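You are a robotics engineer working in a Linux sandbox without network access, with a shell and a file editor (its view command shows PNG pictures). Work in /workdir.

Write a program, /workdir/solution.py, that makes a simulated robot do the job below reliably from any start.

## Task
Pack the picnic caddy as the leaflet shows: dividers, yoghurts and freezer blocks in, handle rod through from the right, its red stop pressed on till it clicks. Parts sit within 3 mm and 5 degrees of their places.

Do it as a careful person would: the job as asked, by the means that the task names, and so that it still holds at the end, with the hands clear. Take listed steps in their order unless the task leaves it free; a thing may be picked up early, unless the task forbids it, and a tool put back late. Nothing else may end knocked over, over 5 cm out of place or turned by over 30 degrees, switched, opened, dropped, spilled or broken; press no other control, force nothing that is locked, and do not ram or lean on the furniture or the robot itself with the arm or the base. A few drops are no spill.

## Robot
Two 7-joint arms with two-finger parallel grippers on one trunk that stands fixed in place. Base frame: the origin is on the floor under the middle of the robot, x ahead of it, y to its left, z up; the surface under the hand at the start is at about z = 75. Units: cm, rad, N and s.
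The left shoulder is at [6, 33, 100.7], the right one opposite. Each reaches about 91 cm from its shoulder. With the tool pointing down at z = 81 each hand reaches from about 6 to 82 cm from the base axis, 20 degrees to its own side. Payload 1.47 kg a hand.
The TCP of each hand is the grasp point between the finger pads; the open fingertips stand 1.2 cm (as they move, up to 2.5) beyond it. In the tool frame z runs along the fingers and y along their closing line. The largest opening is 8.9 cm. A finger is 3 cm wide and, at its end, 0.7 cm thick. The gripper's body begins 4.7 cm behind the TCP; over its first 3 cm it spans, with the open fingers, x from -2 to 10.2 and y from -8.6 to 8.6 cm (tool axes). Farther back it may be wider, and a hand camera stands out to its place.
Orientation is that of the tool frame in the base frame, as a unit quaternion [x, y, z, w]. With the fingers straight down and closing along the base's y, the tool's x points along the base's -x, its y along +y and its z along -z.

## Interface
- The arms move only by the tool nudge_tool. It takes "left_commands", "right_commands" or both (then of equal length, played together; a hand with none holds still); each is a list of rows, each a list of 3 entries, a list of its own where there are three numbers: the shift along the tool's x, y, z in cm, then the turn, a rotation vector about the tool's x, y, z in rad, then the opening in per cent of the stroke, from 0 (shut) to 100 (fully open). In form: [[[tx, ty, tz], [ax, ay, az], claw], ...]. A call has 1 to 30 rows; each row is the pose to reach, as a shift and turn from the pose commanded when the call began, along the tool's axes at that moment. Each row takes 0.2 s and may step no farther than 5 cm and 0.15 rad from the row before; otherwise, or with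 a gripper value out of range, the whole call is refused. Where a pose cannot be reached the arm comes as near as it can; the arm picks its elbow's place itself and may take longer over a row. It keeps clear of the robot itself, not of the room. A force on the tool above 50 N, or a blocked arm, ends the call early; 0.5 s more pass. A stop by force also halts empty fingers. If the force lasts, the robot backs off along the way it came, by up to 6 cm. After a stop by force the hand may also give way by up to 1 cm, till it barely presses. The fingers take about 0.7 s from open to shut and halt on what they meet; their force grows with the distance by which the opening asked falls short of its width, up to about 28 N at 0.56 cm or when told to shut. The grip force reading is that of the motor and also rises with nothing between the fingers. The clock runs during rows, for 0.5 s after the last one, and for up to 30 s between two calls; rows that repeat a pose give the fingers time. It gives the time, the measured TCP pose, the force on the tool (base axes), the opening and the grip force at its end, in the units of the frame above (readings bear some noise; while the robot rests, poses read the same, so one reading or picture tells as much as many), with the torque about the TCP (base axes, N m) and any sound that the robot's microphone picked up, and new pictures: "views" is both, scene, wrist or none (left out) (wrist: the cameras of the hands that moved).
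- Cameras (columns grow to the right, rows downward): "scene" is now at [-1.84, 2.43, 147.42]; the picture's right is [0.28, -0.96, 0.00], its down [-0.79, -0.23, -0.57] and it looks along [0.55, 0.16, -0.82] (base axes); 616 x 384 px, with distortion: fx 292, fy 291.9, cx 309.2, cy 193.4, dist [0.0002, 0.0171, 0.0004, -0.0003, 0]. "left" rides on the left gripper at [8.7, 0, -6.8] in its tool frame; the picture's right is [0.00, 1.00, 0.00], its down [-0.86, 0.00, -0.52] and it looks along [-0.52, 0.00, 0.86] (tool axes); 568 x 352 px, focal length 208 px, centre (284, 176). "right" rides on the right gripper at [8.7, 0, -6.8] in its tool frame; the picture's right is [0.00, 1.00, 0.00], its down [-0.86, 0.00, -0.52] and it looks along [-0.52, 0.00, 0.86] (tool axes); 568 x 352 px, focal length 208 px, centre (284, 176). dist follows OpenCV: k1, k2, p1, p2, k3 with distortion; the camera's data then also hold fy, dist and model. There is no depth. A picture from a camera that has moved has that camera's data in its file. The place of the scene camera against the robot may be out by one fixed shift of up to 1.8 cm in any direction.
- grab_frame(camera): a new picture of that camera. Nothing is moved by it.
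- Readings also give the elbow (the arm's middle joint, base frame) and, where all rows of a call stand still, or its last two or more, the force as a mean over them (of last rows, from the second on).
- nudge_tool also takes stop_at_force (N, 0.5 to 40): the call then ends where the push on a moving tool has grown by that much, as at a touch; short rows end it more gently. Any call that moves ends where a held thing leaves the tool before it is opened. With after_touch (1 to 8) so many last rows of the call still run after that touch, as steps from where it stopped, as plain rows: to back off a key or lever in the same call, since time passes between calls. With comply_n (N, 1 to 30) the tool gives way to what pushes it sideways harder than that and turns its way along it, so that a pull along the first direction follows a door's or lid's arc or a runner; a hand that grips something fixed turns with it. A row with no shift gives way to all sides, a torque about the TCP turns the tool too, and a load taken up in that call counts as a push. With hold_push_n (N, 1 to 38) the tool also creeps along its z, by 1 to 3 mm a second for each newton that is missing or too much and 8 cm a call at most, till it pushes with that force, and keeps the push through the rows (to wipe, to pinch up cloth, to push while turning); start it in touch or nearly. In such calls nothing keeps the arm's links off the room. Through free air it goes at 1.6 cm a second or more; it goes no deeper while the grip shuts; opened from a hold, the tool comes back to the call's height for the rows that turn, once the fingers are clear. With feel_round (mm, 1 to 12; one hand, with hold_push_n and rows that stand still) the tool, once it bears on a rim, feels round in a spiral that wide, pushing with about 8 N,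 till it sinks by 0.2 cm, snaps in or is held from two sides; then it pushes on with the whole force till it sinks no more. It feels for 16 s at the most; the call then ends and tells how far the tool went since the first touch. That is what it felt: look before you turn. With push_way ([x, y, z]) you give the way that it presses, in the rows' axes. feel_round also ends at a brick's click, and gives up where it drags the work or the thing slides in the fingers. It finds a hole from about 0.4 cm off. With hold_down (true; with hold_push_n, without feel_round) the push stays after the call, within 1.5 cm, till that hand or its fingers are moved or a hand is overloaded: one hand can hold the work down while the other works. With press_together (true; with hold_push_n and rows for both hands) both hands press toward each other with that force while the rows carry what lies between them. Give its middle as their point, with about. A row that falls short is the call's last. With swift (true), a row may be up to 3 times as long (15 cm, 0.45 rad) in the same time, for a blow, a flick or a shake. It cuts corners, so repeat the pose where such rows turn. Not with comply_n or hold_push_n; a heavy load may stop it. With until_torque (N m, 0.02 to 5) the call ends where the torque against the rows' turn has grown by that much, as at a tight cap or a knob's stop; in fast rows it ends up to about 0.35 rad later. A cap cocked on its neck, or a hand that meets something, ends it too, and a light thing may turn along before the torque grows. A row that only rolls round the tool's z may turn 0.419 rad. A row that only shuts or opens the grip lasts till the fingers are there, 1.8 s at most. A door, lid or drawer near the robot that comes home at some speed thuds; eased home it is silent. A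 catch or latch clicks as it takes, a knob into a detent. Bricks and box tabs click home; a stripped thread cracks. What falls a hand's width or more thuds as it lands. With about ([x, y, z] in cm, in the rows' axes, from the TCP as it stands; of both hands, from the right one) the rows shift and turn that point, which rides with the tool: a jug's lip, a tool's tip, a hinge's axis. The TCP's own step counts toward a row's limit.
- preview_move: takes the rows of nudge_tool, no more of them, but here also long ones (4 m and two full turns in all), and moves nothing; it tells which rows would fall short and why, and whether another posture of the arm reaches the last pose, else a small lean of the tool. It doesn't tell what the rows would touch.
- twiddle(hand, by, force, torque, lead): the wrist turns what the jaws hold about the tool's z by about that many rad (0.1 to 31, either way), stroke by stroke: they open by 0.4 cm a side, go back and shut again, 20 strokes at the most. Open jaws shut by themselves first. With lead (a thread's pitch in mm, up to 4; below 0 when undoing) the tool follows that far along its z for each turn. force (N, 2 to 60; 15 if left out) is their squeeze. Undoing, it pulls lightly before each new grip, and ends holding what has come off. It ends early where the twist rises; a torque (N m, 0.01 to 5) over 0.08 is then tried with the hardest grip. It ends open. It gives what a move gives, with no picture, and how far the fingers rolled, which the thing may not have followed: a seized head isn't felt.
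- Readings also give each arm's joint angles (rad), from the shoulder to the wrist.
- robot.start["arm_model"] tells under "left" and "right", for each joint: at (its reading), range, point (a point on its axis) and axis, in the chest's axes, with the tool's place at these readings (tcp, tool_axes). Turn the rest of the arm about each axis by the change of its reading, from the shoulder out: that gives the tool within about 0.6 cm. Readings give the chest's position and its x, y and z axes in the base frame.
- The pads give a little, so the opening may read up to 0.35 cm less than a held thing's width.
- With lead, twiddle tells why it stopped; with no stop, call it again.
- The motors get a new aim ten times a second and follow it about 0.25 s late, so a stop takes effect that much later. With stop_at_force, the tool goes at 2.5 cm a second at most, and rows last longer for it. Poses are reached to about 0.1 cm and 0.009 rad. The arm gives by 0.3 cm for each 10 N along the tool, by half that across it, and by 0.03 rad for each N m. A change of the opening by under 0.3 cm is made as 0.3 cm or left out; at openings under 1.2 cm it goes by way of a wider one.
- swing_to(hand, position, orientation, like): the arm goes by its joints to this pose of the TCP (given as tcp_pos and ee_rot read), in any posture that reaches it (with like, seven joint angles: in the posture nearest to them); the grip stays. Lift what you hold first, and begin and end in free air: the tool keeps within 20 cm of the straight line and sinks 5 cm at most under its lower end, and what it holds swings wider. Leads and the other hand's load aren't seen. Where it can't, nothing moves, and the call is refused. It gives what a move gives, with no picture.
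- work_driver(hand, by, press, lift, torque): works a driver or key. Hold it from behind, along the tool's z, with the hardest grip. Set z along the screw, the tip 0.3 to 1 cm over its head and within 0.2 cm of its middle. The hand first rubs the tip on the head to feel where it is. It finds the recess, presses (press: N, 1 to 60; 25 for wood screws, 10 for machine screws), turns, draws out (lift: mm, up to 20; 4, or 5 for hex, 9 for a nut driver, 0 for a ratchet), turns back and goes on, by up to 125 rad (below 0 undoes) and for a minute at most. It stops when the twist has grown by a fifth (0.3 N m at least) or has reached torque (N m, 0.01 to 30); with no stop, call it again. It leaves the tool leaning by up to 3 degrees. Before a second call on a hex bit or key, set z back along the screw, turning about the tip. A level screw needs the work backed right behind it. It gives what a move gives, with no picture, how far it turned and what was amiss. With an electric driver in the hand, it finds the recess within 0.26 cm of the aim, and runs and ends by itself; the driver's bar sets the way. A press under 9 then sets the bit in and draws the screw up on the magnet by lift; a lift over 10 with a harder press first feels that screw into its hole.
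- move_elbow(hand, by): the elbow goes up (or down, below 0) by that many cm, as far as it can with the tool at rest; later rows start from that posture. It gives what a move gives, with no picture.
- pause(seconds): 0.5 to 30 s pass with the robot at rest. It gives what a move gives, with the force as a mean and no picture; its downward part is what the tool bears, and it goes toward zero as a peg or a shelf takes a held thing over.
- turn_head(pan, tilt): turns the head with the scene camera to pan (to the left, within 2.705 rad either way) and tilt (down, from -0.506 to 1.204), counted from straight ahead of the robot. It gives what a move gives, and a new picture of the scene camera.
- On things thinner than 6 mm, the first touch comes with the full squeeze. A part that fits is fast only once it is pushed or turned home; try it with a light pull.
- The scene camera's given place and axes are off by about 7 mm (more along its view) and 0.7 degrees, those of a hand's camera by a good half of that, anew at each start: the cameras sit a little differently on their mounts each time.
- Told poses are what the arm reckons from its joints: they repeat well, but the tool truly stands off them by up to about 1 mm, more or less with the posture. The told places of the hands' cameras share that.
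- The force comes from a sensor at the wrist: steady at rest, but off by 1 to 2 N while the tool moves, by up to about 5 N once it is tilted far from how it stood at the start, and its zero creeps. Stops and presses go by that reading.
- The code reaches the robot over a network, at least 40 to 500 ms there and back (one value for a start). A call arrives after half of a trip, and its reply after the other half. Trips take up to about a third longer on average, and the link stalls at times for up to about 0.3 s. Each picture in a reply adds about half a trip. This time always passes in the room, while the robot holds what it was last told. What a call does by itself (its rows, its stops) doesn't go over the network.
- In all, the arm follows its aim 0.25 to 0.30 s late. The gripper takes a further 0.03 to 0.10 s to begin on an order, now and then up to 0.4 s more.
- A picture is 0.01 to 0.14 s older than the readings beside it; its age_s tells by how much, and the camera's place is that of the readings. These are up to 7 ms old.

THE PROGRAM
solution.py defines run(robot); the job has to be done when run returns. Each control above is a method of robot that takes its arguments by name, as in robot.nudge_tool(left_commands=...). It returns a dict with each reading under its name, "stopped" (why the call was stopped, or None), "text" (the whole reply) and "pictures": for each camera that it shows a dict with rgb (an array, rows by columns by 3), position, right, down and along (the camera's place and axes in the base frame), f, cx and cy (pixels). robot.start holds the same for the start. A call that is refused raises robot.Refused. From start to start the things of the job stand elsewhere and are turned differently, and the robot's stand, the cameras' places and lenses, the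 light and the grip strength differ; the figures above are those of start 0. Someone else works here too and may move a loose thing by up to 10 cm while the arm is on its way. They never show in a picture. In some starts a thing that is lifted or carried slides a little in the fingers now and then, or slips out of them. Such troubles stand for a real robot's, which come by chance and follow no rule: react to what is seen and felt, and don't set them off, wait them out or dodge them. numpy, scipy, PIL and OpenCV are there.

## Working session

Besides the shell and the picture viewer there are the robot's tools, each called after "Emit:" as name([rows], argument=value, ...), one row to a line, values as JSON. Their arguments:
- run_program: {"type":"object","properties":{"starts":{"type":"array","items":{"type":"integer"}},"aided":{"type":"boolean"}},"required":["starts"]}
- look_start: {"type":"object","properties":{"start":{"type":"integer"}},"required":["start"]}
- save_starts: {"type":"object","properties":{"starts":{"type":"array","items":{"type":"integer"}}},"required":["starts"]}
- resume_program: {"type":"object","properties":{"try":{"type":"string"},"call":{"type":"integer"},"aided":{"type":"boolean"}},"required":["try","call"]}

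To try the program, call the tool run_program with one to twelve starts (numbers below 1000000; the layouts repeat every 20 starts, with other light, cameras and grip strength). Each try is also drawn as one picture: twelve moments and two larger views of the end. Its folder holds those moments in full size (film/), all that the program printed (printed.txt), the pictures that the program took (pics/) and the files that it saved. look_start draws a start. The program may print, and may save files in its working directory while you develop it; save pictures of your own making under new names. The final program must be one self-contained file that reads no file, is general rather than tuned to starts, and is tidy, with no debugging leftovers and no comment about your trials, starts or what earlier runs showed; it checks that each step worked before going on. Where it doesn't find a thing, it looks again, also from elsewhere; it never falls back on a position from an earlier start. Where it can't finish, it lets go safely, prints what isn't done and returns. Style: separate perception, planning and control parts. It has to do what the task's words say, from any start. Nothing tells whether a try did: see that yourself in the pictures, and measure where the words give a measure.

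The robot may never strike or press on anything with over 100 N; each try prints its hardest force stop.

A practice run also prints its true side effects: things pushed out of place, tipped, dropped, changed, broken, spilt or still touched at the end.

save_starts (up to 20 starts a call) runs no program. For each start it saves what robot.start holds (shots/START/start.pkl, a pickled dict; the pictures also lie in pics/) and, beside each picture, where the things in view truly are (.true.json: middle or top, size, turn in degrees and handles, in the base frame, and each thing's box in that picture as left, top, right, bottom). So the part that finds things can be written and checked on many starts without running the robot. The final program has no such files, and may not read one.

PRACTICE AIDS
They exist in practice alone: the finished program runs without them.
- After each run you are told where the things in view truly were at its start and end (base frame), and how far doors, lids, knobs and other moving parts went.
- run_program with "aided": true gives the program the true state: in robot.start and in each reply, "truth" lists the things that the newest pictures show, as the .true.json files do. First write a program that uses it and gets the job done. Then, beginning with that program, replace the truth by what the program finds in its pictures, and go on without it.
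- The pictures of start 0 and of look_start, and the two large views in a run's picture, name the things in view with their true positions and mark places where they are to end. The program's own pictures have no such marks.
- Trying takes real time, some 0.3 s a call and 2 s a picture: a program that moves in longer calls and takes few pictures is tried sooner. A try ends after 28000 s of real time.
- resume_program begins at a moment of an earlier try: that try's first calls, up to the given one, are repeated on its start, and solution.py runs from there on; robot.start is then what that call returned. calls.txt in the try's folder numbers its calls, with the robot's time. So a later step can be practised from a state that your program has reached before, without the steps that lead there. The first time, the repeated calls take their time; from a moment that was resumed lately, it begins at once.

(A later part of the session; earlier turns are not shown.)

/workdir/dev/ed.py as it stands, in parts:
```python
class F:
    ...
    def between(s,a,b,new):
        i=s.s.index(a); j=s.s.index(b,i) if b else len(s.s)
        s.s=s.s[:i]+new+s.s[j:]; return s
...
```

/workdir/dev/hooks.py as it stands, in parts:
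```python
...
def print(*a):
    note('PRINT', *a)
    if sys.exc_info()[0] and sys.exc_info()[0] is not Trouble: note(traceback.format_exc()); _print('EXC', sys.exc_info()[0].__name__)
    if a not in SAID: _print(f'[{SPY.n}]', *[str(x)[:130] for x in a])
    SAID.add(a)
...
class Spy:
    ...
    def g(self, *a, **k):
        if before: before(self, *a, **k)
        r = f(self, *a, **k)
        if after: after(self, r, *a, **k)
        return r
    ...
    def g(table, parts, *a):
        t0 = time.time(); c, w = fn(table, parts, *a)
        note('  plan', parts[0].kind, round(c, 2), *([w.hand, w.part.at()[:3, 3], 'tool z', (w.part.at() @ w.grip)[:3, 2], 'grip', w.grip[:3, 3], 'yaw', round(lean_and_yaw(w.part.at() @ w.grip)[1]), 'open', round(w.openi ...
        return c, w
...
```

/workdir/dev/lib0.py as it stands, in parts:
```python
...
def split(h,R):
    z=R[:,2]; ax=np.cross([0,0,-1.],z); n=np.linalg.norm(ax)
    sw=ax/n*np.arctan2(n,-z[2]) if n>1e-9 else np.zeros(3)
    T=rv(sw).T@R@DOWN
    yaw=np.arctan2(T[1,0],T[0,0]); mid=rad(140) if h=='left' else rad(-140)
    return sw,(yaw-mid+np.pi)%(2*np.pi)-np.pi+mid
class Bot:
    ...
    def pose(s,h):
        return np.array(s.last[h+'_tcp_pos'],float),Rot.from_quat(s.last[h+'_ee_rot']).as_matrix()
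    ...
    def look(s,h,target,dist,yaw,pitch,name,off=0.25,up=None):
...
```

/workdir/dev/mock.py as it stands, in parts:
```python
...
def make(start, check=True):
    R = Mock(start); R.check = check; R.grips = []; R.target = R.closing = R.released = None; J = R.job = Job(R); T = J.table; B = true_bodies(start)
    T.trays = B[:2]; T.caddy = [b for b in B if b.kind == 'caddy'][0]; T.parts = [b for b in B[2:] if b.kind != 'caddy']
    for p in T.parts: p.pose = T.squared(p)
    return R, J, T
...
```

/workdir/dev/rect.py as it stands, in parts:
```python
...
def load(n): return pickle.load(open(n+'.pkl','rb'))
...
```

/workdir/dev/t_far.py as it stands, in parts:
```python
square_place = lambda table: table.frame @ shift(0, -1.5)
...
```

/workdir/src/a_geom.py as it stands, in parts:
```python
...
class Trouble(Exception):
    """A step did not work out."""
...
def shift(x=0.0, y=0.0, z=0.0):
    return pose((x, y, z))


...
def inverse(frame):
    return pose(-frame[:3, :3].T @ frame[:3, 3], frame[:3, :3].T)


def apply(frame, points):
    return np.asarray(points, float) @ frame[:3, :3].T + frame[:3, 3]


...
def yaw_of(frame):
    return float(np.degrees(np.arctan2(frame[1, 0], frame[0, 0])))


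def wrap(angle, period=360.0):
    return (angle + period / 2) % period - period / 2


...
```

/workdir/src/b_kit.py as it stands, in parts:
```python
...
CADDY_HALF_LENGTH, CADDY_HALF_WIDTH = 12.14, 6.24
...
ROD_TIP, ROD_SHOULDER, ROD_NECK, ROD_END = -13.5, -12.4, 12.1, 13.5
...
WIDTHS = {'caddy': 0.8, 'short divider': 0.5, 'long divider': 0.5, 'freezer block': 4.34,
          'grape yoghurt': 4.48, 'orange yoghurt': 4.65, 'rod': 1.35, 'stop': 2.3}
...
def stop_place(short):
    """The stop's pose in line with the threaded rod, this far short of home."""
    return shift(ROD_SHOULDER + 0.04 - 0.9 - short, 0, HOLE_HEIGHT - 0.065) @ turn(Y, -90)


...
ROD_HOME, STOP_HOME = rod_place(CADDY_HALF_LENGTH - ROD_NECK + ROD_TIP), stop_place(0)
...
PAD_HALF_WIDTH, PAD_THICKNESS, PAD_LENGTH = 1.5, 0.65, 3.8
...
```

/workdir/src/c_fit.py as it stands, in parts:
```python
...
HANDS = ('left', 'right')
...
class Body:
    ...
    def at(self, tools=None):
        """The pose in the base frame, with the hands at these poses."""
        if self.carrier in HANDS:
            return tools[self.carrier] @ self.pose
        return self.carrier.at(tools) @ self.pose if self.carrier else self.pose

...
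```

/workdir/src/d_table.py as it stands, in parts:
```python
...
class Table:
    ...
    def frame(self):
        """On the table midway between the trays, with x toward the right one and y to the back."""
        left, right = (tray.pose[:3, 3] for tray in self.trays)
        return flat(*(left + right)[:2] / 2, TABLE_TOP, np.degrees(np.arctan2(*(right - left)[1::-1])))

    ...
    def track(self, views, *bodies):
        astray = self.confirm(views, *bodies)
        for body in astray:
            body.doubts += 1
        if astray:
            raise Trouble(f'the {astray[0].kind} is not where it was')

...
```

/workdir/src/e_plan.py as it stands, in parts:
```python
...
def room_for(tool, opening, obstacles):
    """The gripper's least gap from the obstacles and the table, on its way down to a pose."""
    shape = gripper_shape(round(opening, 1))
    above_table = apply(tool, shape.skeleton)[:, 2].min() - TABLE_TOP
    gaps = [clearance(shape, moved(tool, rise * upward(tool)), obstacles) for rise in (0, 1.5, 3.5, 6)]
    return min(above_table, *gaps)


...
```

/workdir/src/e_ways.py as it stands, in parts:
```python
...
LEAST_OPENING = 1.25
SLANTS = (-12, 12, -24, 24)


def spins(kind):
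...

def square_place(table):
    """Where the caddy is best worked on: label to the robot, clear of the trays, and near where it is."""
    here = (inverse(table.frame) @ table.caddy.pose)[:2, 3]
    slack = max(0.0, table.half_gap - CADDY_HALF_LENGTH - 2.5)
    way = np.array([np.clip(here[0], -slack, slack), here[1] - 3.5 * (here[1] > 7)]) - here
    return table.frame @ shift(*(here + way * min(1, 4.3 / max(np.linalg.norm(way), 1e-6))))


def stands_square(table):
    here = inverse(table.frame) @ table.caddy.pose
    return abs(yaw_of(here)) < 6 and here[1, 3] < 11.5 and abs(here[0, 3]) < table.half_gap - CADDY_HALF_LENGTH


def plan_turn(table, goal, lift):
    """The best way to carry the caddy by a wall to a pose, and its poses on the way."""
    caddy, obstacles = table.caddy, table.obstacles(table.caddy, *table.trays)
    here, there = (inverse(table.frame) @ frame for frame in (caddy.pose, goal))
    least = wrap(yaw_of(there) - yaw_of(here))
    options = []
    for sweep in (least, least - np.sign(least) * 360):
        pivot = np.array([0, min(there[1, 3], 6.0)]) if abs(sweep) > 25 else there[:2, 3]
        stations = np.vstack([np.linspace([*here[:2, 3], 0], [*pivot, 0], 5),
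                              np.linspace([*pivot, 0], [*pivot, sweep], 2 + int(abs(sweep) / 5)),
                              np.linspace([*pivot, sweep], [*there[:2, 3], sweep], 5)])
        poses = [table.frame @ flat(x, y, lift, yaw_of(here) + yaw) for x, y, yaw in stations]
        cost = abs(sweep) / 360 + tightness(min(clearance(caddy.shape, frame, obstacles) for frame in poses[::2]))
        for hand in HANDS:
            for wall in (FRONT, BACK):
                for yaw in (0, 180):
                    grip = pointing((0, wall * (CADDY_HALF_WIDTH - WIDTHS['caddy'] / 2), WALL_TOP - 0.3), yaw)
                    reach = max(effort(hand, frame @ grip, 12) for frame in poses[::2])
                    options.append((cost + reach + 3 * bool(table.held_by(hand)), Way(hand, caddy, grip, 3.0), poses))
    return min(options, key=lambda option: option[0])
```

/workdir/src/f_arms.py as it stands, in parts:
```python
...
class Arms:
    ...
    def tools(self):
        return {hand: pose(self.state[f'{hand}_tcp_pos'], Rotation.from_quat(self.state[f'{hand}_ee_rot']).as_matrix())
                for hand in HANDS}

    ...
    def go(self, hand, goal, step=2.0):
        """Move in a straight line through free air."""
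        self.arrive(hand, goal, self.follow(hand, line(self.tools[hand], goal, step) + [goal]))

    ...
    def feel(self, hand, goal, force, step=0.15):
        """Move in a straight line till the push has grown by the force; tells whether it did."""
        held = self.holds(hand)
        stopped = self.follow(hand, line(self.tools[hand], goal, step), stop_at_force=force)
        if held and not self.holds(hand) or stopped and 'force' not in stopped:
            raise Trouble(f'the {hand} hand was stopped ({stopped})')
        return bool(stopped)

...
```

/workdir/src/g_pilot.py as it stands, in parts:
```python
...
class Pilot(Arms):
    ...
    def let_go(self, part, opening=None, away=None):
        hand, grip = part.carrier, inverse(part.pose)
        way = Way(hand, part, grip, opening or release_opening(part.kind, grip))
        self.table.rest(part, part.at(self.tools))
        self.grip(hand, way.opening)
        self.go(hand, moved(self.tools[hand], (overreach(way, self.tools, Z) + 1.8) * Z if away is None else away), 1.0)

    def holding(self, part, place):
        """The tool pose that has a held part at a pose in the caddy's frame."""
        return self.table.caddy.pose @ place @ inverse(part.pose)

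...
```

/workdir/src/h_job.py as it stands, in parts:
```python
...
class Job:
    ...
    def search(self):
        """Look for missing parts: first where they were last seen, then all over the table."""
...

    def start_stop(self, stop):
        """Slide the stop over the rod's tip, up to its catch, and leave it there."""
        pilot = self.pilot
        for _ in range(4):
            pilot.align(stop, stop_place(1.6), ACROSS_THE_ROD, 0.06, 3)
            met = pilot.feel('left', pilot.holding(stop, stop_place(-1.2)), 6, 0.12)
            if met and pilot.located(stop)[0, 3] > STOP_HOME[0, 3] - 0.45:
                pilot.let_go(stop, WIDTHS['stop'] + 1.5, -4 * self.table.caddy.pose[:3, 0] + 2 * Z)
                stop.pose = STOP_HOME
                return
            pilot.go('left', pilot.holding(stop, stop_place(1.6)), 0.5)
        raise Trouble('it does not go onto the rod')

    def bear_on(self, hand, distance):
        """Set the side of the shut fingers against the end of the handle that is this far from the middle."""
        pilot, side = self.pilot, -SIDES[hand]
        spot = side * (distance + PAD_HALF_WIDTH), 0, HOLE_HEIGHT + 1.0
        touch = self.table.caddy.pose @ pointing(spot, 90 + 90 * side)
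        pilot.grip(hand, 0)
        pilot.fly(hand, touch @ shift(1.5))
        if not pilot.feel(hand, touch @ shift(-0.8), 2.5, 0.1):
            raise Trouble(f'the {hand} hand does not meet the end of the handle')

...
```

```bash
cd /workdir && cat dev/ed.py dev/lib1.py dev/t_peek.py dev/allmock.sh; ls runs | tail -30; ls runs/050_start1014 runs/050_start1014/pics | head -30
```

```text
class F:
    def __init__(s,name): s.p='/workdir/'+name; s.s=open(s.p).read()
    def sub(s,old,new,n=1):
        assert old in s.s,old
        s.s=s.s.replace(old,new) if n==0 else s.s.replace(old,new,n); return s
    def between(s,a,b,new):
        i=s.s.index(a); j=s.s.index(b,i) if b else len(s.s)
        s.s=s.s[:i]+new+s.s[j:]; return s
    def __enter__(s): return s
    def __exit__(s,t,*a):
        if t is None: open(s.p,'w').write(s.s)
import glob, json, pickle, sys, time
exec(''.join(open(f).read() for f in sorted(glob.glob('/workdir/src/*.py'))))
np.set_printoptions(precision=2, suppress=True, linewidth=200)
KINDS = {'picnic caddy': 'caddy', 'short divider': 'short divider', 'long divider': 'long divider', 'freezer block': 'freezer block',
         'grape yoghurt': 'grape yoghurt', 'orange yoghurt': 'orange yoghurt', 'handle rod': 'rod', 'red end stop': 'stop'}
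def true_bodies(s):
    T = json.load(open(f'/workdir/shots/{s % 20}/pics/000_scene.true.json'))['things']
    L = [t for t in T if 'long div' in t['name']][0]; I = [t for t in T if 'sealed' in t['name'] or 'freezer' in t['name']]
    B = [Body('tray', flat(*L['centre'][:2], 75, L['yaw']) @ shift(y=-8)), Body('tray', flat(*np.mean([t['centre'][:2] for t in I], 0), 75, I[0]['yaw']))]
    for t in T:
        k = [v for n, v in KINDS.items() if n in t['name']]
        if k:
            c = list(t['centre'])
            if k[0] == 'caddy': c[2] = 75
            B.append(Body(k[0], flat(*c, t['yaw']) if k[0] != 'rod' else flat(*c, L['yaw']) @ turn(Y, 90)))
    return B
def new_mounts():
    m = {hand: Mount(spreads(0.4, 0.4, 0.5, 0.6, 0.6, 0.6)) for hand in HANDS}
    m['scene'] = Mount(spreads(1.2, 1.2, 1.2, 0.8, 0.8, 0.8)); return m
def start_views(s, mounts):
    st = pickle.load(open(f'/workdir/shots/{s}/start.pkl', 'rb'))
    class R: start = st
    a = Arms(R)
    return [View(c, st['pictures'][c], mounts[c], a.tools, a.openings, a.elbows) for c in ('scene', 'left', 'right')], a
def load_view(f, mounts, with_error=False):
    d = pickle.load(open(f, 'rb'))
    t = d['told']
    pic = dict(rgb=cv2.imdecode(d['rgb'], 1), position=t[:3, 3], right=t[:3, 0], down=t[:3, 1], along=t[:3, 2], f=d['focal'][0], fy=d['focal'][1], cx=d['centre'][0] + .5, cy=d['centre'][1] + .5)
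    if with_error: mounts[d['cam']].error = d['error']
    v = View(d['cam'], pic, mounts[d['cam']], d['tools'], d['openings'], d.get('elbows') or {h: posture(h, d['tools'][h])[1] for h in HANDS}); v.d = d
    return v
def labels(view, bodies, step=2):
    """ray cast: index of body per sampled pixel, and the hit point in the body's frame"""
    px = np.stack(np.meshgrid(np.arange(0, view.size[0], step), np.arange(0, view.size[1], step)), -1)
    rays = view.rays(px.reshape(-1, 2)); eye = view.camera[:3, 3]
    best = np.full(len(rays), 1e9); lab = np.full(len(rays), -1); hit = np.zeros((len(rays), 3))
    for i, (sol, fr) in enumerate([(b.shape, b.at(view.tools)) for b in bodies] + view.arms):
        back = inverse(fr); e = apply(back, eye); r = rays @ back[:3, :3].T
        idx = np.nonzero(sol.may_block(e, e + 200 * r))[0]
        if not len(idx): continue
        rate = (r[idx].astype('f4') @ sol.normals).reshape(len(idx), *sol.planes.shape[:2]); rate[rate == 0] = 1e-9
        cr = -(sol.planes[..., :3] @ e + sol.planes[..., 3]) / rate
        en = np.where(rate < 0, cr, 0).max(2); lv = np.where(rate > 0, cr, 1e9).min(2)
        t = np.where(lv > en, en, 1e9).min(1); w = t < best[idx]
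        best[idx[w]] = t[w]; lab[idx[w]] = i if i < len(bodies) else -2; hit[idx[w]] = e + r[idx[w]] * t[w, None]
    return lab.reshape(px.shape[:2]), hit.reshape(*px.shape[:2], 3), px
def draw(view, bodies, s=2):
    im = cv2.resize(view.rgb[..., ::-1], None, fx=s, fy=s, interpolation=cv2.INTER_CUBIC).copy()
    for b in bodies:
        t = Trace(view, b, [o for o in bodies if o is not b])
        if len(t.points):
            for p in t.place()[1]: cv2.circle(im, tuple(np.round(((p + .5) * s - .5) * 8).astype(int)), 6, (0, 255, 0), -1, cv2.LINE_AA, 3)
    return im if view.name == 'scene' else im[::-1, ::-1]
def load_table(d, mounts=None):
    T = Table()
    if mounts: T.mounts = mounts
    B = [Body(b[0], inverse(d['tools'][b[2]]) @ b[1], b[2]) if b[2] else Body(b[0], b[1]) for b in d['bodies']]
    T.trays, T.caddy, T.parts = B[:2], B[2], B[3:]
    for p in T.parts:
        if not p.carrier and not T.caddy.carrier: T.rest(p, p.pose)
    return T
def true_err(b, v):
    T = [t for t in v.d['truth'] or [] if any(n in t['name'] and k == b.kind for n, k in KINDS.items())]
    if not T: return np.full(3, np.nan)
    p = b.at(v.tools)[:3, 3] + 7.85 * Z * (b.kind == 'caddy')
    return p - min(T, key=lambda t: np.linalg.norm(p - t['centre']))['centre']

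def run(robot):
    s = robot.start
    for h in HANDS: print(h, s[h + '_tcp_pos'], s[h + '_opening'], s[h + '_wrist_force'], s[h + '_elbow'], s[h + '_joint angles'])
    print(s.get('stopped'), s.get('heard'))
    seen = {}
    for c in ('scene', 'left', 'right'):
        for t in robot.grab_frame(camera=c).get('truth') or []:
            if any(k in t['name'] for k in ('stop', 'rod', 'picnic')): seen[t['name']] = t
    for t in seen.values(): print(t['name'], t['centre'], t['yaw'], t['tilt'])
export OMP_NUM_THREADS=1 OPENBLAS_NUM_THREADS=1
cd /workdir; python dev/mock.py 0 1 2 3 4 5 6 7 8 9 > /tmp/mock_a.txt 2>&1 & python dev/mock.py 10 11 12 13 14 15 16 17 18 19 > /tmp/mock_b.txt 2>&1; wait; cat /tmp/mock_a.txt /tmp/mock_b.txt
042_start1009
042_start1010
042_start1011
043_start1006
044_start1006
045_start1006
046_start2001
046_start2002
046_start2005
046_start2009
047_start2001
048_start2005
049_start2005
050_start1012
050_start1013
050_start1014
050_start1015
050_start1016
050_start1017
050_start1018
050_start1019
050_start1020
050_start1021
050_start1022
050_start1023
051_start1014
051_start1016
051_start1017
052_start1014
053_start2017
runs/050_start1014:
calls.txt
film
film.png
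pics
printed.txt
solution.py

runs/050_start1014/pics:
000_left.json
000_left.png
000_right.json
000_right.png
000_scene.json
000_scene.png
001_scene.json
001_scene.png
002_left.json
002_left.png
003_right.json
003_right.png
007_right.json
007_right.png
009_right.json
009_right.png
012_right.json
012_right.png
014_right.json
014_right.png
021_left.json
```

```bash
cd /workdir && cat dev/mock.py
```

```text
# kinematic mock with perfect perception: checks planning, crowding, reach and clearances
exec(open('/workdir/dev/lib1.py').read())
import traceback
class Mock:
    class Refused(Exception): pass
    def __init__(s, start):
        s.start = dict(pickle.load(open(f'/workdir/shots/{start}/start.pkl', 'rb'))); s.st = s.start; s.n = 0; s.width = {}; s.worst = {}; s.step = ''
    def low(s, key, v):
        if v < s.worst.get(key, (9e9,))[0]: s.worst[key] = (round(v, 2), s.step)
    def nudge_tool(s, **kw):
        s.n += 1; st = dict(s.st); P = s.job.pilot; T = s.job.table
        for h in HANDS:
            rows = kw.get(h + '_commands')
            if not rows: continue
            assert len(rows) <= 30
            o = P.tools[h]; last = np.eye(4)
            for t, r, c in rows:
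                f = pose(t, rotation(r)); d, a = gap(last, f); last = f
                assert d <= 5.001 and a <= 8.6, ('row', d, a)
                s.low('gap', gap_between(limbs(h, o @ f, P.openings[h]), P.limbs(OTHER[h]))); s.low('-strain', -strain(h, o @ f))
                if s.check and np.linalg.norm((o @ f - P.tools[OTHER[h]])[:3, 3]) < 25: s.low('hands', separation(gripper_shape(round(P.openings[h], 1)), gripper_shape(round(P.openings[OTHER[h]], 1)), inverse(P.tools[OTHER[h]]) @ o @ f, 1.5))
                if s.check: s.low('room', clearance(gripper_shape(round(P.openings[h], 1)), o @ f, [b for b in T.obstacles() if b is not s.target and b is not s.released and not (b.kind in ('rod', 'stop') and b.carrier)]))
            f = o @ last; _, e, roll = posture(h, f); w = c / 100 * FULL_OPENING
            if w > s.width.get(h, 0): s.width[h] = 0
            st.update({h + '_tcp_pos': f[:3, 3], h + '_ee_rot': Rotation.from_matrix(f[:3, :3]).as_quat(), h + '_elbow': e, h + '_opening': max(w, s.width.get(h, 0)), h + '_joint angles': [0] * 6 + [np.radians(roll)]})
        st['stopped'] = None; s.st = st
        if len(kw) == 2 and 'left_commands' in kw and 'right_commands' in kw: s.press = getattr(s, 'press', 0) + 1; st['heard'] = 'snap' if s.press == 9 else None
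        return st
    def move_elbow(s, hand, by): s.st = dict(s.st, **{hand + '_elbow': posture(hand, s.job.pilot.tools[hand])[1]}); return s.st
Pilot.look = lambda s, *c: []
Table.confirm = lambda s, v, *b: []
Table.review = lambda s, v, **k: None
Table.sketch = lambda s, v: None
Table.calibrate = lambda s, *v: setattr(s, 'known', True)
Table.read_label = lambda s, v: None
_close = Pilot.close_on
def close_on(s, way, out): s.robot.target = way.part; s.robot.closing = way; s.robot.grips.append(f'{way.part.kind[0]}{way.hand[0].upper()}' + (f'/{angle_between(way.grip[:3, 2], -Z):.0f}' if way.part.kind in dict(ITEMS) and way.grip[2, 2] > -.99 else '') + f'*{(inverse(s.table.frame) @ way.part.at(s.tools))[1, 3]:.0f}' * (floor_under(way.part.at(s.tools), s.table.trays) == 75)); _close(s, way, out); s.robot.closing = None
Pilot.close_on = close_on
_grip = Pilot.grip
def grip(s, hand, opening):
    if s.robot.closing: s.robot.width[hand] = width(s.robot.closing.part.kind, s.robot.closing.grip)
    return _grip(s, hand, opening)
Pilot.grip = grip
_let = Pilot.let_go
def let_go(s, part, *a): s.robot.released = part; _let(s, part, *a)
Pilot.let_go = let_go
def feel(s, hand, goal, force, step=0.15):
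    short = {(4, 0.12): 1.0, (5, 0.17): 0.4, (6, 0.12): 1.4, (2.5, 0.1): 0.8}.get((force, step), 0)
    if short: goal = moved(goal, short * unit((s.tools[hand] - goal)[:3, 3]))
    s.follow(hand, line(s.tools[hand], goal, max(step, 0.5))); return bool(short)
Pilot.feel = feel
_att = Job.attempt
def attempt(s, name, step): s.pilot.robot.step = name; return _att(s, name, step)
Job.attempt = attempt
def make(start, check=True):
    R = Mock(start); R.check = check; R.grips = []; R.target = R.closing = R.released = None; J = R.job = Job(R); T = J.table; B = true_bodies(start)
    T.trays = B[:2]; T.caddy = [b for b in B if b.kind == 'caddy'][0]; T.parts = [b for b in B[2:] if b.kind != 'caddy']
    for p in T.parts: p.pose = T.squared(p)
    return R, J, T
if __name__ == '__main__':
    for start in map(int, sys.argv[1:]):
        R, J, T = make(start); t0 = time.time()
        try: undone = J.do()
        except Exception: undone = traceback.format_exc()[-250:]
        print(start, 'calls', R.n, undone[:1] if isinstance(undone, list) else undone, *[f'{k} {v[0]:.2f} {v[1][-6:]},' for k, v in R.worst.items()], round(time.time() - t0), *R.grips, flush=True)
```

```bash
cd /workdir && ls runs/050_start1014/pics | grep png | awk -F_ '$1>=470 && $1<=540' | tr '\n' ' '; echo; sed -n 470,500p runs/050_start1014/calls.txt | cut -c1-160; cat dev/mont.py
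```

```text
471_left.png 472_right.png 475_left.png 476_right.png 486_left.png 487_right.png 496_left.png 497_right.png 499_left.png 500_right.png 504_left.png 505_right.png 513_left.png 522_left.png 523_right.png 525_left.png 526_right.png 534_left.png 535_right.png 537_left.png 538_right.png 540_left.png 
470 957.5 s nudge_tool
471 961.0 s nudge_tool
472 964.2 s nudge_tool
473 966.5 s nudge_tool
474 966.7 s grab_frame
475 966.9 s grab_frame
476 968.6 s nudge_tool
477 968.7 s grab_frame
478 968.9 s grab_frame
479 971.1 s nudge_tool
480 975.1 s nudge_tool
481 978.7 s nudge_tool
482 983.4 s nudge_tool
483 986.5 s nudge_tool
484 991.1 s nudge_tool
485 991.3 s grab_frame
486 991.5 s grab_frame
487 993.3 s nudge_tool
488 993.4 s grab_frame
489 993.6 s grab_frame
490 995.5 s nudge_tool
491 995.6 s grab_frame
492 995.8 s grab_frame
493 997.4 s nudge_tool
494 1001.5 s nudge_tool
495 1002.8 s nudge_tool
496 1004.6 s nudge_tool
497 1006.2 s nudge_tool
498 1009.1 s nudge_tool
499 1010.3 s move_elbow
500 1013.2 s nudge_tool
import sys
from PIL import Image
# usage: mont.py out cols scale rot files...
out,cols,sc,rot=sys.argv[1],int(sys.argv[2]),float(sys.argv[3]),int(sys.argv[4]); fs=sys.argv[5:]
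ims=[Image.open(f).convert('RGB') for f in fs]
ims=[i.rotate(rot) if i.size==(568,352) else i for i in ims]
w=int(max(i.size[0] for i in ims)*sc);h=int(max(i.size[1] for i in ims)*sc)
W=Image.new('RGB',(w*cols,h*((len(ims)+cols-1)//cols)))
for k,i in enumerate(ims): W.paste(i.resize((int(i.size[0]*sc),int(i.size[1]*sc)),Image.BICUBIC),(w*(k%cols),h*(k//cols)))
W.save(out)
```

```bash
cd /workdir && P=runs/050_start1014/pics; ls $P | grep png | awk -F_ '$1>=435 && $1<=470' | tr '\n' ' '; sed -n 455,470p runs/050_start1014/calls.txt | tr '\n' ';'; sed -n 500,530p runs/050_start1014/calls.txt | tr '\n' ';'
```

```text
435_left.png 440_left.png 449_left.png 450_right.png 462_left.png 463_right.png 465_left.png 466_right.png 468_left.png 469_right.png 455 925.4 s nudge_tool;456 927.2 s nudge_tool;457 927.4 s grab_frame;458 927.5 s grab_frame;459 930.2 s nudge_tool;460 931.5 s nudge_tool;461 935.6 s nudge_tool;462 939.2 s nudge_tool;463 940.7 s move_elbow;464 946.9 s nudge_tool;465 947.2 s grab_frame;466 948.4 s nudge_tool;467 950.3 s nudge_tool;468 951.8 s nudge_tool;469 953.4 s nudge_tool;470 957.5 s nudge_tool;500 1013.2 s nudge_tool;501 1018.6 s nudge_tool;502 1020.1 s nudge_tool;503 1021.5 s nudge_tool;504 1021.7 s grab_frame;505 1021.9 s grab_frame;506 1022.1 s grab_frame;507 1025.4 s nudge_tool;508 1025.5 s grab_frame;509 1029.4 s nudge_tool;510 1029.6 s grab_frame;511 1033.9 s nudge_tool;512 1034.0 s grab_frame;513 1038.3 s nudge_tool;514 1038.5 s grab_frame;515 1044.7 s nudge_tool;516 1049.0 s nudge_tool;517 1051.8 s nudge_tool;518 1053.3 s nudge_tool;519 1053.4 s grab_frame;520 1053.6 s grab_frame;521 1053.8 s grab_frame;522 1056.4 s nudge_tool;523 1058.3 s nudge_tool;524 1064.3 s nudge_tool;525 1066.6 s nudge_tool;526 1066.7 s grab_frame;527 1066.9 s grab_frame;528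 1067.1 s grab_frame;529 1069.8 s nudge_tool;530 1072.2 s nudge_tool;
```

```bash
cd /workdir && P=runs/050_start1014/pics; python dev/mont.py /tmp/m.png 3 0.9 180 $P/449_left.png $P/449_left.png $P/450_right.png $P/462_left.png $P/463_right.png $P/465_left.png $P/468_left.png $P/469_right.png $P/471_left.png $P/472_right.png $P/486_left.png $P/487_right.png
```

```text
(no output)
```

View /tmp/m.png

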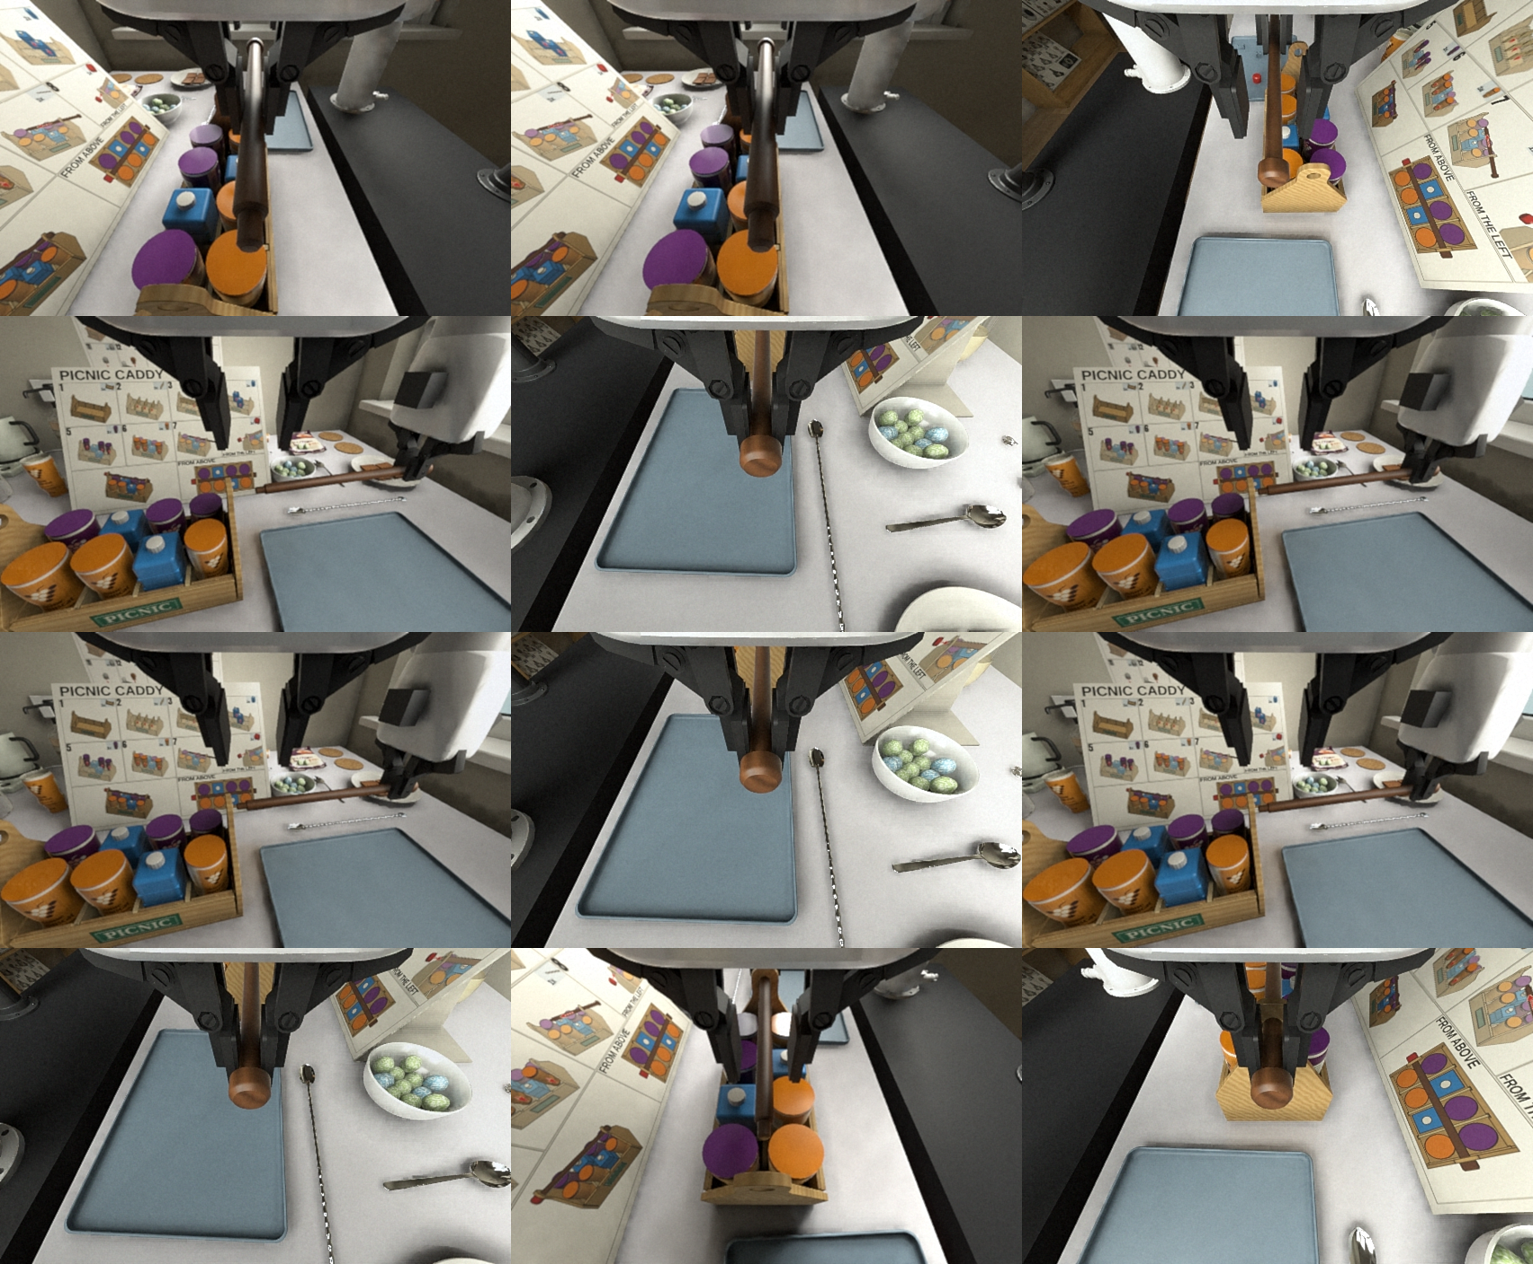

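```bash
cd /workdir && P=runs/050_start1014/pics; ls $P | grep png | awk -F_ '$1>=540' | tr '\n' ' '; python - <<'E'
from PIL import Image
P='/workdir/runs/050_start1014/pics/'
fs=['513_left','522_left','523_right','534_left','535_right','540_left','541_right']
W=Image.new('RGB',(4*380,2*380))
for k,f in enumerate(fs):
    i=Image.open(P+f+'.png').convert('RGB').rotate(180)
    c=i.crop((189,100,379,290)) if 'left' in f else i.crop((189,130,379,320))
    W.paste(c.resize((380,380),Image.BICUBIC),(380*(k%4),380*(k//4)))
W.save('/tmp/m.png')
E
```

```text
540_left.png 541_right.png 553_scene.png 554_left.png 555_right.png 557_left.png 559_left.png 561_left.png 563_left.png 568_scene.png 569_left.png 570_right.png 575_scene.png 576_left.png 577_right.png 582_scene.png 583_left.png 584_right.png 589_scene.png 590_left.png 591_right.png 596_scene.png 597_left.png 598_right.png 602_left.png 612_left.png 624_left.png 625_right.png 627_left.png 628_right.png 630_left.png 631_right.png 640_left.png 641_right.png 643_left.png 644_right.png 647_left.png 648_right.png 650_left.png 651_right.png 654_left.png 655_right.png 658_left.png 659_right.png 661_left.png 662_right.png 667_scene.png 668_left.png 669_right.png 
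```

View /tmp/m.png

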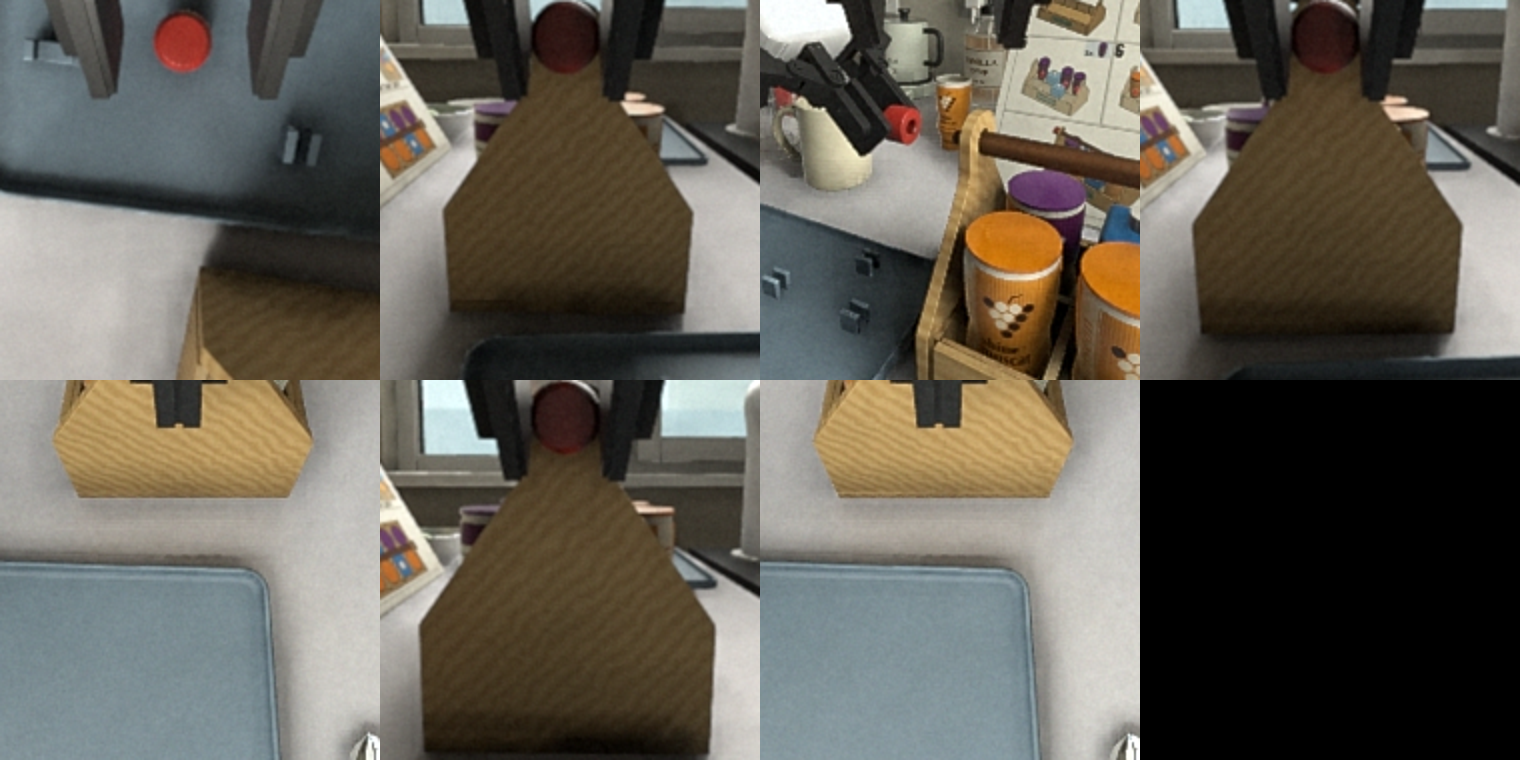

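```bash
cd /workdir && python - <<'E'
import json,glob,numpy as np,os
for s in range(1012,1024):
    fs=sorted(glob.glob(f'runs/050_start{s}/pics/*_left.json'))
    out=[]
    for f in fs:
        d=json.load(open(f)); a=np.array(d['along']); p=d['position']
        pitch=np.degrees(np.arcsin(a[2]))
        if pitch>-28 and a[1]<-0.8 and 88<p[2]<97: out.append(f"{os.path.basename(f)[:3]}:{pitch:.1f}")
    print(s,*out)
E
```

```text
1012 456:-14.0 459:-14.0 468:-14.0 471:-14.0 474:-13.3
1013 616:-14.0 619:-14.0 627:-14.0 630:-13.5
1014 522:-14.2 525:-13.7 534:-13.7 537:-18.2 624:-14.0
1015 489:-13.9 492:-13.4 501:-13.4 504:-13.4
1016 484:-14.2 490:-14.0 497:-13.7 503:-14.1 507:-13.9 511:-13.9 515:-13.9 519:-13.9
1017
1018 465:-13.9 469:-13.6 477:-13.6 480:-13.5 483:-13.5
1019 489:-14.2 492:-13.7 500:-13.7 503:-14.2
1020 498:-13.7 501:-14.3 510:-14.3 513:-13.7
1021 483:-13.8 486:-14.8 489:-14.8 499:-14.3 502:-23.5
1022 426:-14.1 429:-14.0 438:-14.0
1023 459:-13.8 462:-14.4 471:-14.4 474:-13.8
```

```bash
cd /workdir && python - <<'E'
import glob,re,collections
c=collections.Counter()
for f in sorted(glob.glob('runs/*/notes.txt')):
    t=open(f).read()
    if 'STEP press the stop' not in t: continue
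    t=t.split('STEP press the stop')[1]
    n=len(re.findall(r'feel left 6 ',t)); c[n]+=1
    if n>1: print(f,n,re.findall(r'feel left 6 (\w+ short \[.*?\])',t))
print(c)
E
grep -A60 'STEP press the stop' runs/051_start1014/notes.txt | cut -c1-190 | head -40
```

```text
runs/038_start282/notes.txt 3 ['False short [-0.03  0.36  0.04]', 'False short [-0.03  0.38  0.04]', 'True short [0.05 0.4  0.07]']
Counter({1: 55, 3: 1})
404 898 STEP press the stop on
404 898   plan stop 0.89 left [31.04 30.07 76.25] tool z [ 0.12 -0.7  -0.71] grip [-0.13  0.73  2.4 ] yaw 100 open 4.0 0.1s
411 917   see l | stop s0.91 d0.09/0.0 err[-0.02  0.11 -0.05] tilt 0
413 920   feel left 7 False short [ 0.1   0.02 -0.02] [-0.4  0.9  0.4]
414 922   grip left stop asked 0 got 2.28 27.9
421 937   see l+r | caddy s0.99 d0.08/0.1 err[ 0.   -0.01  0.06] tilt 0 | stop@l s0.94 d0.04/0.3 err[-0.05  0.05  0.11] tilt 90
424 939   see l+r | caddy s1.00 d0.01/0.0 err[ 0.01 -0.    0.06] tilt 0 | stop@l s0.87 d0.03/0.2 err[-0.02  0.01  0.11] tilt 90
430 961   feel right 2.5 True short [-0.01 -0.68 -0.05] [-0.3  0.2 -0.7]
432 961   see l+r | caddy s1.00 d0.02/0.1 err[0.   0.01 0.06] tilt 0 | stop@l s0.87 d0.02/0.0 err[-0.03  0.01  0.11] tilt 90
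435 963   see l+r | caddy s0.96 d0.02/0.0 err[0.   0.03 0.06] tilt 0 | stop@l s0.93 d0.04/0.0 err[-0.07  0.03  0.12] tilt 90
436 969   feel left 6 True short [0.09 1.04 0.02] [-0.6  1.7  0.7]
436 969   rest stop in caddy [-13.1    0.08  14.  ] [-1.  0.  0.] 0.93
443 985   feel left 2.5 True short [0.04 0.59 0.  ] [0.5 1.1 0.6]
444 986   both 0.15 [0.1 3.1 0.8] [ 0.  -2.1 -0.5] [39.8  22.69 90.04] [39.71 -8.09 90.01] False
445 987   both 0.15 [-0.4  7.7  1.7] [-0.5 -6.4  0.6] [39.8  22.68 90.04] [39.71 -8.08 90.01] False
446 988   both 0.15 [-0.6 10.1  1.9] [-2.6 -8.9  1.9] [39.8  22.68 90.04] [39.73 -8.06 90.01] False
447 990    ! nudge_tool heard: snap | heard: snap
447 990   both 0.15 [ 0.2 14.7  3.3] [ -3.2 -11.    2.9] [39.78 22.67 90.08] [39.72 -7.98 90.01] True
448 992   both -1.8 [0.4 0.1 0.3] [-0.2  0.6 -1.1] [39.83 23.93 90.03] [39.78 -9.31 90.02] True
448 992 STEP check the result
458 1014   see l+l+l+l | caddy s0.97 d0.08/0.1 err[0.07 0.07 0.08] tilt 0
458 1014   see l+l+l+l | orange yoghurt s0.98 d0.02/0.1 err[0.1  0.07 0.04] tilt 0 | orange yoghurt s0.96 d0.01/0.1 err[0.15 0.07 0.06] tilt 0 | orange yoghurt s0.93 d0.01/0.0 err[0.06 0.11 
460 1024 PRINT The caddy is packed.
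```

```bash
cd /workdir && export OMP_NUM_THREADS=1 OPENBLAS_NUM_THREADS=1 && cat > /tmp/a.py <<'E'
exec(open('/workdir/dev/mock.py').read().split("if __name__")[0])
for s in range(20):
    R,J,T=make(s)
    here=inverse(T.frame)@T.caddy.pose; g=T.caddy.pose if stands_square(T) else square_place(T)
    th=json.load(open(f'/workdir/shots/{s}/pics/000_scene.true.json'))['things']
    L=[t for t in th if 'leaflet' in t['name']]
    print(s,'origin',T.frame[:2,3],round(yaw_of(T.frame)),'here',here[:2,3],round(yaw_of(here)),'sq',stands_square(T),'goal',g[:2,3],(inverse(T.frame)@g)[:2,3], *[(apply(inverse(T.frame),t['centre']),t.get('size'),round(wrap(t['yaw']-yaw_of(T.frame),180)),t.get('tilt')) for t in L])
E
python /tmp/a.py; python - <<'E'
import json
for t in json.load(open('/workdir/shots/3/pics/000_scene.true.json'))['things']: print({k:v for k,v in t.items() if k in('name','centre','size','top')})
E
```

```text
0 origin [39.09 19.15] -91 here [1.07 6.43] -139 sq False goal [45.5 18. ] [1.07 6.43]
1 origin [38.79 19.28] -91 here [-1.35  7.59] 5 sq True goal [46.4 20.5] [-1.35  7.59]
2 origin [53.38  9.53] -90 here [-0.31  7.22] 2 sq True goal [60.6  9.9] [-0.31  7.22]
3 origin [43.71 17.78] -90 here [-0.67  8.89] -11 sq False goal [49.1  18.48] [-0.67  5.39]
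4 origin [54.05 23.43] -89 here [6.59 4.66] -81 sq False goal [58.76 19.7 ] [3.79 4.66]
5 origin [38.42  0.07] -90 here [ 0.01 10.58] -5 sq True goal [49.  0.] [ 0.01 10.58]
6 origin [42.98 -0.39] -90 here [-1.38 12.73] 4 sq False goal [52.2   1.07] [-1.38  9.23]
7 origin [49.05 10.58] -90 here [-0.37 10.55] -5 sq True goal [59.6 10.9] [-0.37 10.55]
8 origin [39.   9.5] -91 here [-1.7   6.17] -124 sq False goal [45.2 11.1] [-1.7   6.17]
9 origin [43.9  19.66] -89 here [-0.05  9.9 ] 4 sq True goal [53.8 19.8] [-0.05  9.9 ]
10 origin [43.17  0.99] -90 here [0.62 6.43] -132 sq False goal [49.6  0.4] [0.62 6.43]
11 origin [43.08 23.25] -90 here [-3.38  8.51] 9 sq False goal [48.1  26.61] [-3.38  5.01]
12 origin [43.4   6.62] -91 here [-1.88 11.58] -12 sq False goal [51.5   8.43] [-1.88  8.08]
13 origin [43.5   5.49] -90 here [0.36 9.5 ] -6 sq True goal [53.   5.1] [0.36 9.5 ]
14 origin [33.08  6.67] -90 here [-0.4   6.72] 0 sq True goal [39.8  7.1] [-0.4   6.72] (array([ 1.35, 32.41, 13.3 ]), [42.0, 19.3, 26.5], 0, 0)
15 origin [54.2  11.61] -89 here [1.06 5.19] -3 sq True goal [59.4 10.6] [1.06 5.19]
16 origin [32.86 15.33] -90 here [-0.    8.04] -175 sq False goal [37.4  15.37] [-0.    4.54]
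17 origin [38.29  6.26] -88 here [0.54 9.9 ] 12 sq False goal [44.7  5.9] [0.54 6.4 ]
18 origin [48.34 16.48] -91 here [1.3  7.47] 21 sq False goal [52.3  15.14] [1.3  3.97]
19 origin [42.71  5.02] -90 here [-0.12  6.79] 18 sq False goal [49.5  5.1] [-0.12  6.79]
{'name': 'wooden picnic caddy', 'centre': [52.6, 18.5, 82.8], 'size': [24.3, 12.5, 15.7]}
{'name': 'short divider', 'centre': [47.2, 56.3, 77.8], 'size': [11.4, 0.5, 4.8]}
{'name': 'short divider', 'centre': [46.2, 41.5, 77.8], 'size': [11.4, 0.5, 4.8]}
{'name': 'short divider', 'centre': [42.2, 56.7, 77.8], 'size': [11.4, 0.5, 4.8]}
{'name': 'long divider', 'centre': [51.5, 48.6, 77.8], 'size': [22.8, 0.5, 4.8]}
{'name': 'handle rod', 'centre': [36.3, 49.6, 77.0], 'size': [2.3, 2.3, 27.0]}
{'name': 'sealed grape yoghurt', 'centre': [48.5, -2.2, 80.3], 'size': [4.6, 4.6, 9.8]}
{'name': 'sealed grape yoghurt', 'centre': [48.5, -9.8, 80.3], 'size': [4.6, 4.6, 9.8]}
{'name': 'sealed grape yoghurt', 'centre': [48.5, -17.4, 80.3], 'size': [4.6, 4.6, 9.8]}
{'name': 'blue freezer block', 'centre': [48.5, -25.0, 80.2], 'size': [4.4, 4.4, 9.7]}
{'name': 'sealed orange yoghurt', 'centre': [39.3, -2.2, 80.3], 'size': [4.6, 4.6, 9.8]}
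{'name': 'sealed orange yoghurt', 'centre': [39.3, -9.8, 80.3], 'size': [4.6, 4.6, 9.8]}
{'name': 'sealed orange yoghurt', 'centre': [39.3, -17.4, 80.3], 'size': [4.6, 4.6, 9.8]}
{'name': 'blue freezer block', 'centre': [39.3, -25.0, 80.2], 'size': [4.4, 4.4, 9.7]}
{'name': 'red end stop', 'centre': [40.8, 41.9, 76.3], 'size': [2.3, 2.3, 1.8]}
{'name': 'right caddy tray', 'centre': [43.9, -13.6, 75.6], 'size': [30.0, 21.0, 1.2]}
```

```bash
cd /workdir && python - <<'E'
import sys; sys.path.insert(0,'dev'); from ed import F
with F('src/h_job.py') as f:
    f.between('    def start_stop(self, stop):','    def bear_on(','''    def start_stop(self, stop):
        """Slide the stop over the rod's tip, up to its catch, and leave it there.

        Its distance from the hand that backs the rod tells whether it went on.
        """
        pilot, caddy = self.pilot, self.table.caddy
        self.table.track(pilot.look(*HANDS), caddy)
        before = pilot.holding(stop, stop_place(1.8))
        pilot.go('left', before, 1.0)
        met = pilot.feel('left', pilot.holding(stop, stop_place(-1.2)), 6, 0.12)
        span = (pilot.tools['right'] - stop.at(pilot.tools))[:3, 3] @ caddy.pose[:3, 0] - PAD_HALF_WIDTH
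        if not met or span > ROD_HOME[0, 3] + ROD_END - STOP_HOME[0, 3] + 0.15:
            pilot.go('left', before, 0.5)
            raise Trouble('it does not go onto the rod')
        pilot.let_go(stop, WIDTHS['stop'] + 1.5, -4 * caddy.pose[:3, 0] + 2 * Z)
        stop.pose = STOP_HOME

''')
with F('src/e_plan.py') as f:
    f.sub("for rise in (0, 1.5, 3.5, 6)]","for rise in (0, 1.5, 3.5, 6, 9, 12)]")
with F('src/e_ways.py') as f:
    f.between('def square_place(table):','def plan_turn(','''def square_place(table):
    """Where the caddy is best worked on: label to the robot, clear of the trays and the leaflet, not too near."""
    x, y = (inverse(table.frame) @ table.caddy.pose)[:2, 3]
    slack = max(0.0, table.half_gap - CADDY_HALF_LENGTH - 2.5)
    return table.frame @ shift(np.clip(x, -slack, slack), max(np.clip(y, 3, 5), ELBOW_ROOM + 2.5 - table.frame[0, 3]))


def stands_square(table):
    here = inverse(table.frame) @ table.caddy.pose
    return (abs(yaw_of(here)) < 6 and abs(here[0, 3]) < table.half_gap - CADDY_HALF_LENGTH
            and -2 < here[1, 3] < 11.5 and table.caddy.pose[0, 3] > ELBOW_ROOM)


''')
    f.sub("SLANTS = (-12, 12, -24, 24)\n","SLANTS = (-12, 12, -24, 24)\nELBOW_ROOM = 37\n")
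E
export OMP_NUM_THREADS=1 OPENBLAS_NUM_THREADS=1; cat > /tmp/a.py <<'E'
exec(open('/workdir/dev/lib1.py').read())
import re,os
out=[]
for f in sorted(glob.glob('runs/*/notes.txt')):
    t=open(f).read(); d=os.path.dirname(f)
    if 'STEP press the stop' not in t or not os.path.exists(d+'/log.txt'): continue
    m=re.findall(r'\n(\d+) \d+   feel left 6 True',t.split('STEP press the stop')[1])
    if not m: continue
    n=int(m[-1]); vs=[v for v in sorted(glob.glob(d+'/v*.pkl')) if int(v[-8:-4])<n]
    if not vs: continue
    v=pickle.load(open(vs[-1],'rb'))
    ln=[l for l in open(d+'/log.txt') if l.startswith(f'{n} ')][0]
    p=np.array(eval(re.search(r"\('L', \d+, (\[.*?\])",ln).group(1)))
    st=[b[1] for b in v['bodies'] if b[0]=='stop'][0]; c=[b[1] for b in v['bodies'] if b[0]=='caddy'][0]
    s=st[:3,3]+p-v['tools']['left'][:3,3]
    out.append((v['tools']['right'][:3,3]-s)@c[:3,0]-PAD_HALF_WIDTH-(ROD_HOME[0,3]+ROD_END-STOP_HOME[0,3]))
print(len(out),np.sort(out))
E
python /tmp/a.py
```

```text
48 [-0.77 -0.45 -0.31 -0.23 -0.22 -0.21 -0.21 -0.21 -0.2  -0.19 -0.18 -0.18 -0.18 -0.18 -0.17 -0.17 -0.17 -0.16 -0.16 -0.15 -0.15 -0.15 -0.15 -0.15 -0.14 -0.14 -0.14 -0.14 -0.13 -0.13 -0.13 -0.13 -0.13
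 -0.12 -0.12 -0.12 -0.12 -0.12 -0.11 -0.11 -0.1  -0.1  -0.1  -0.09 -0.09 -0.08 -0.07 -0.04]
```

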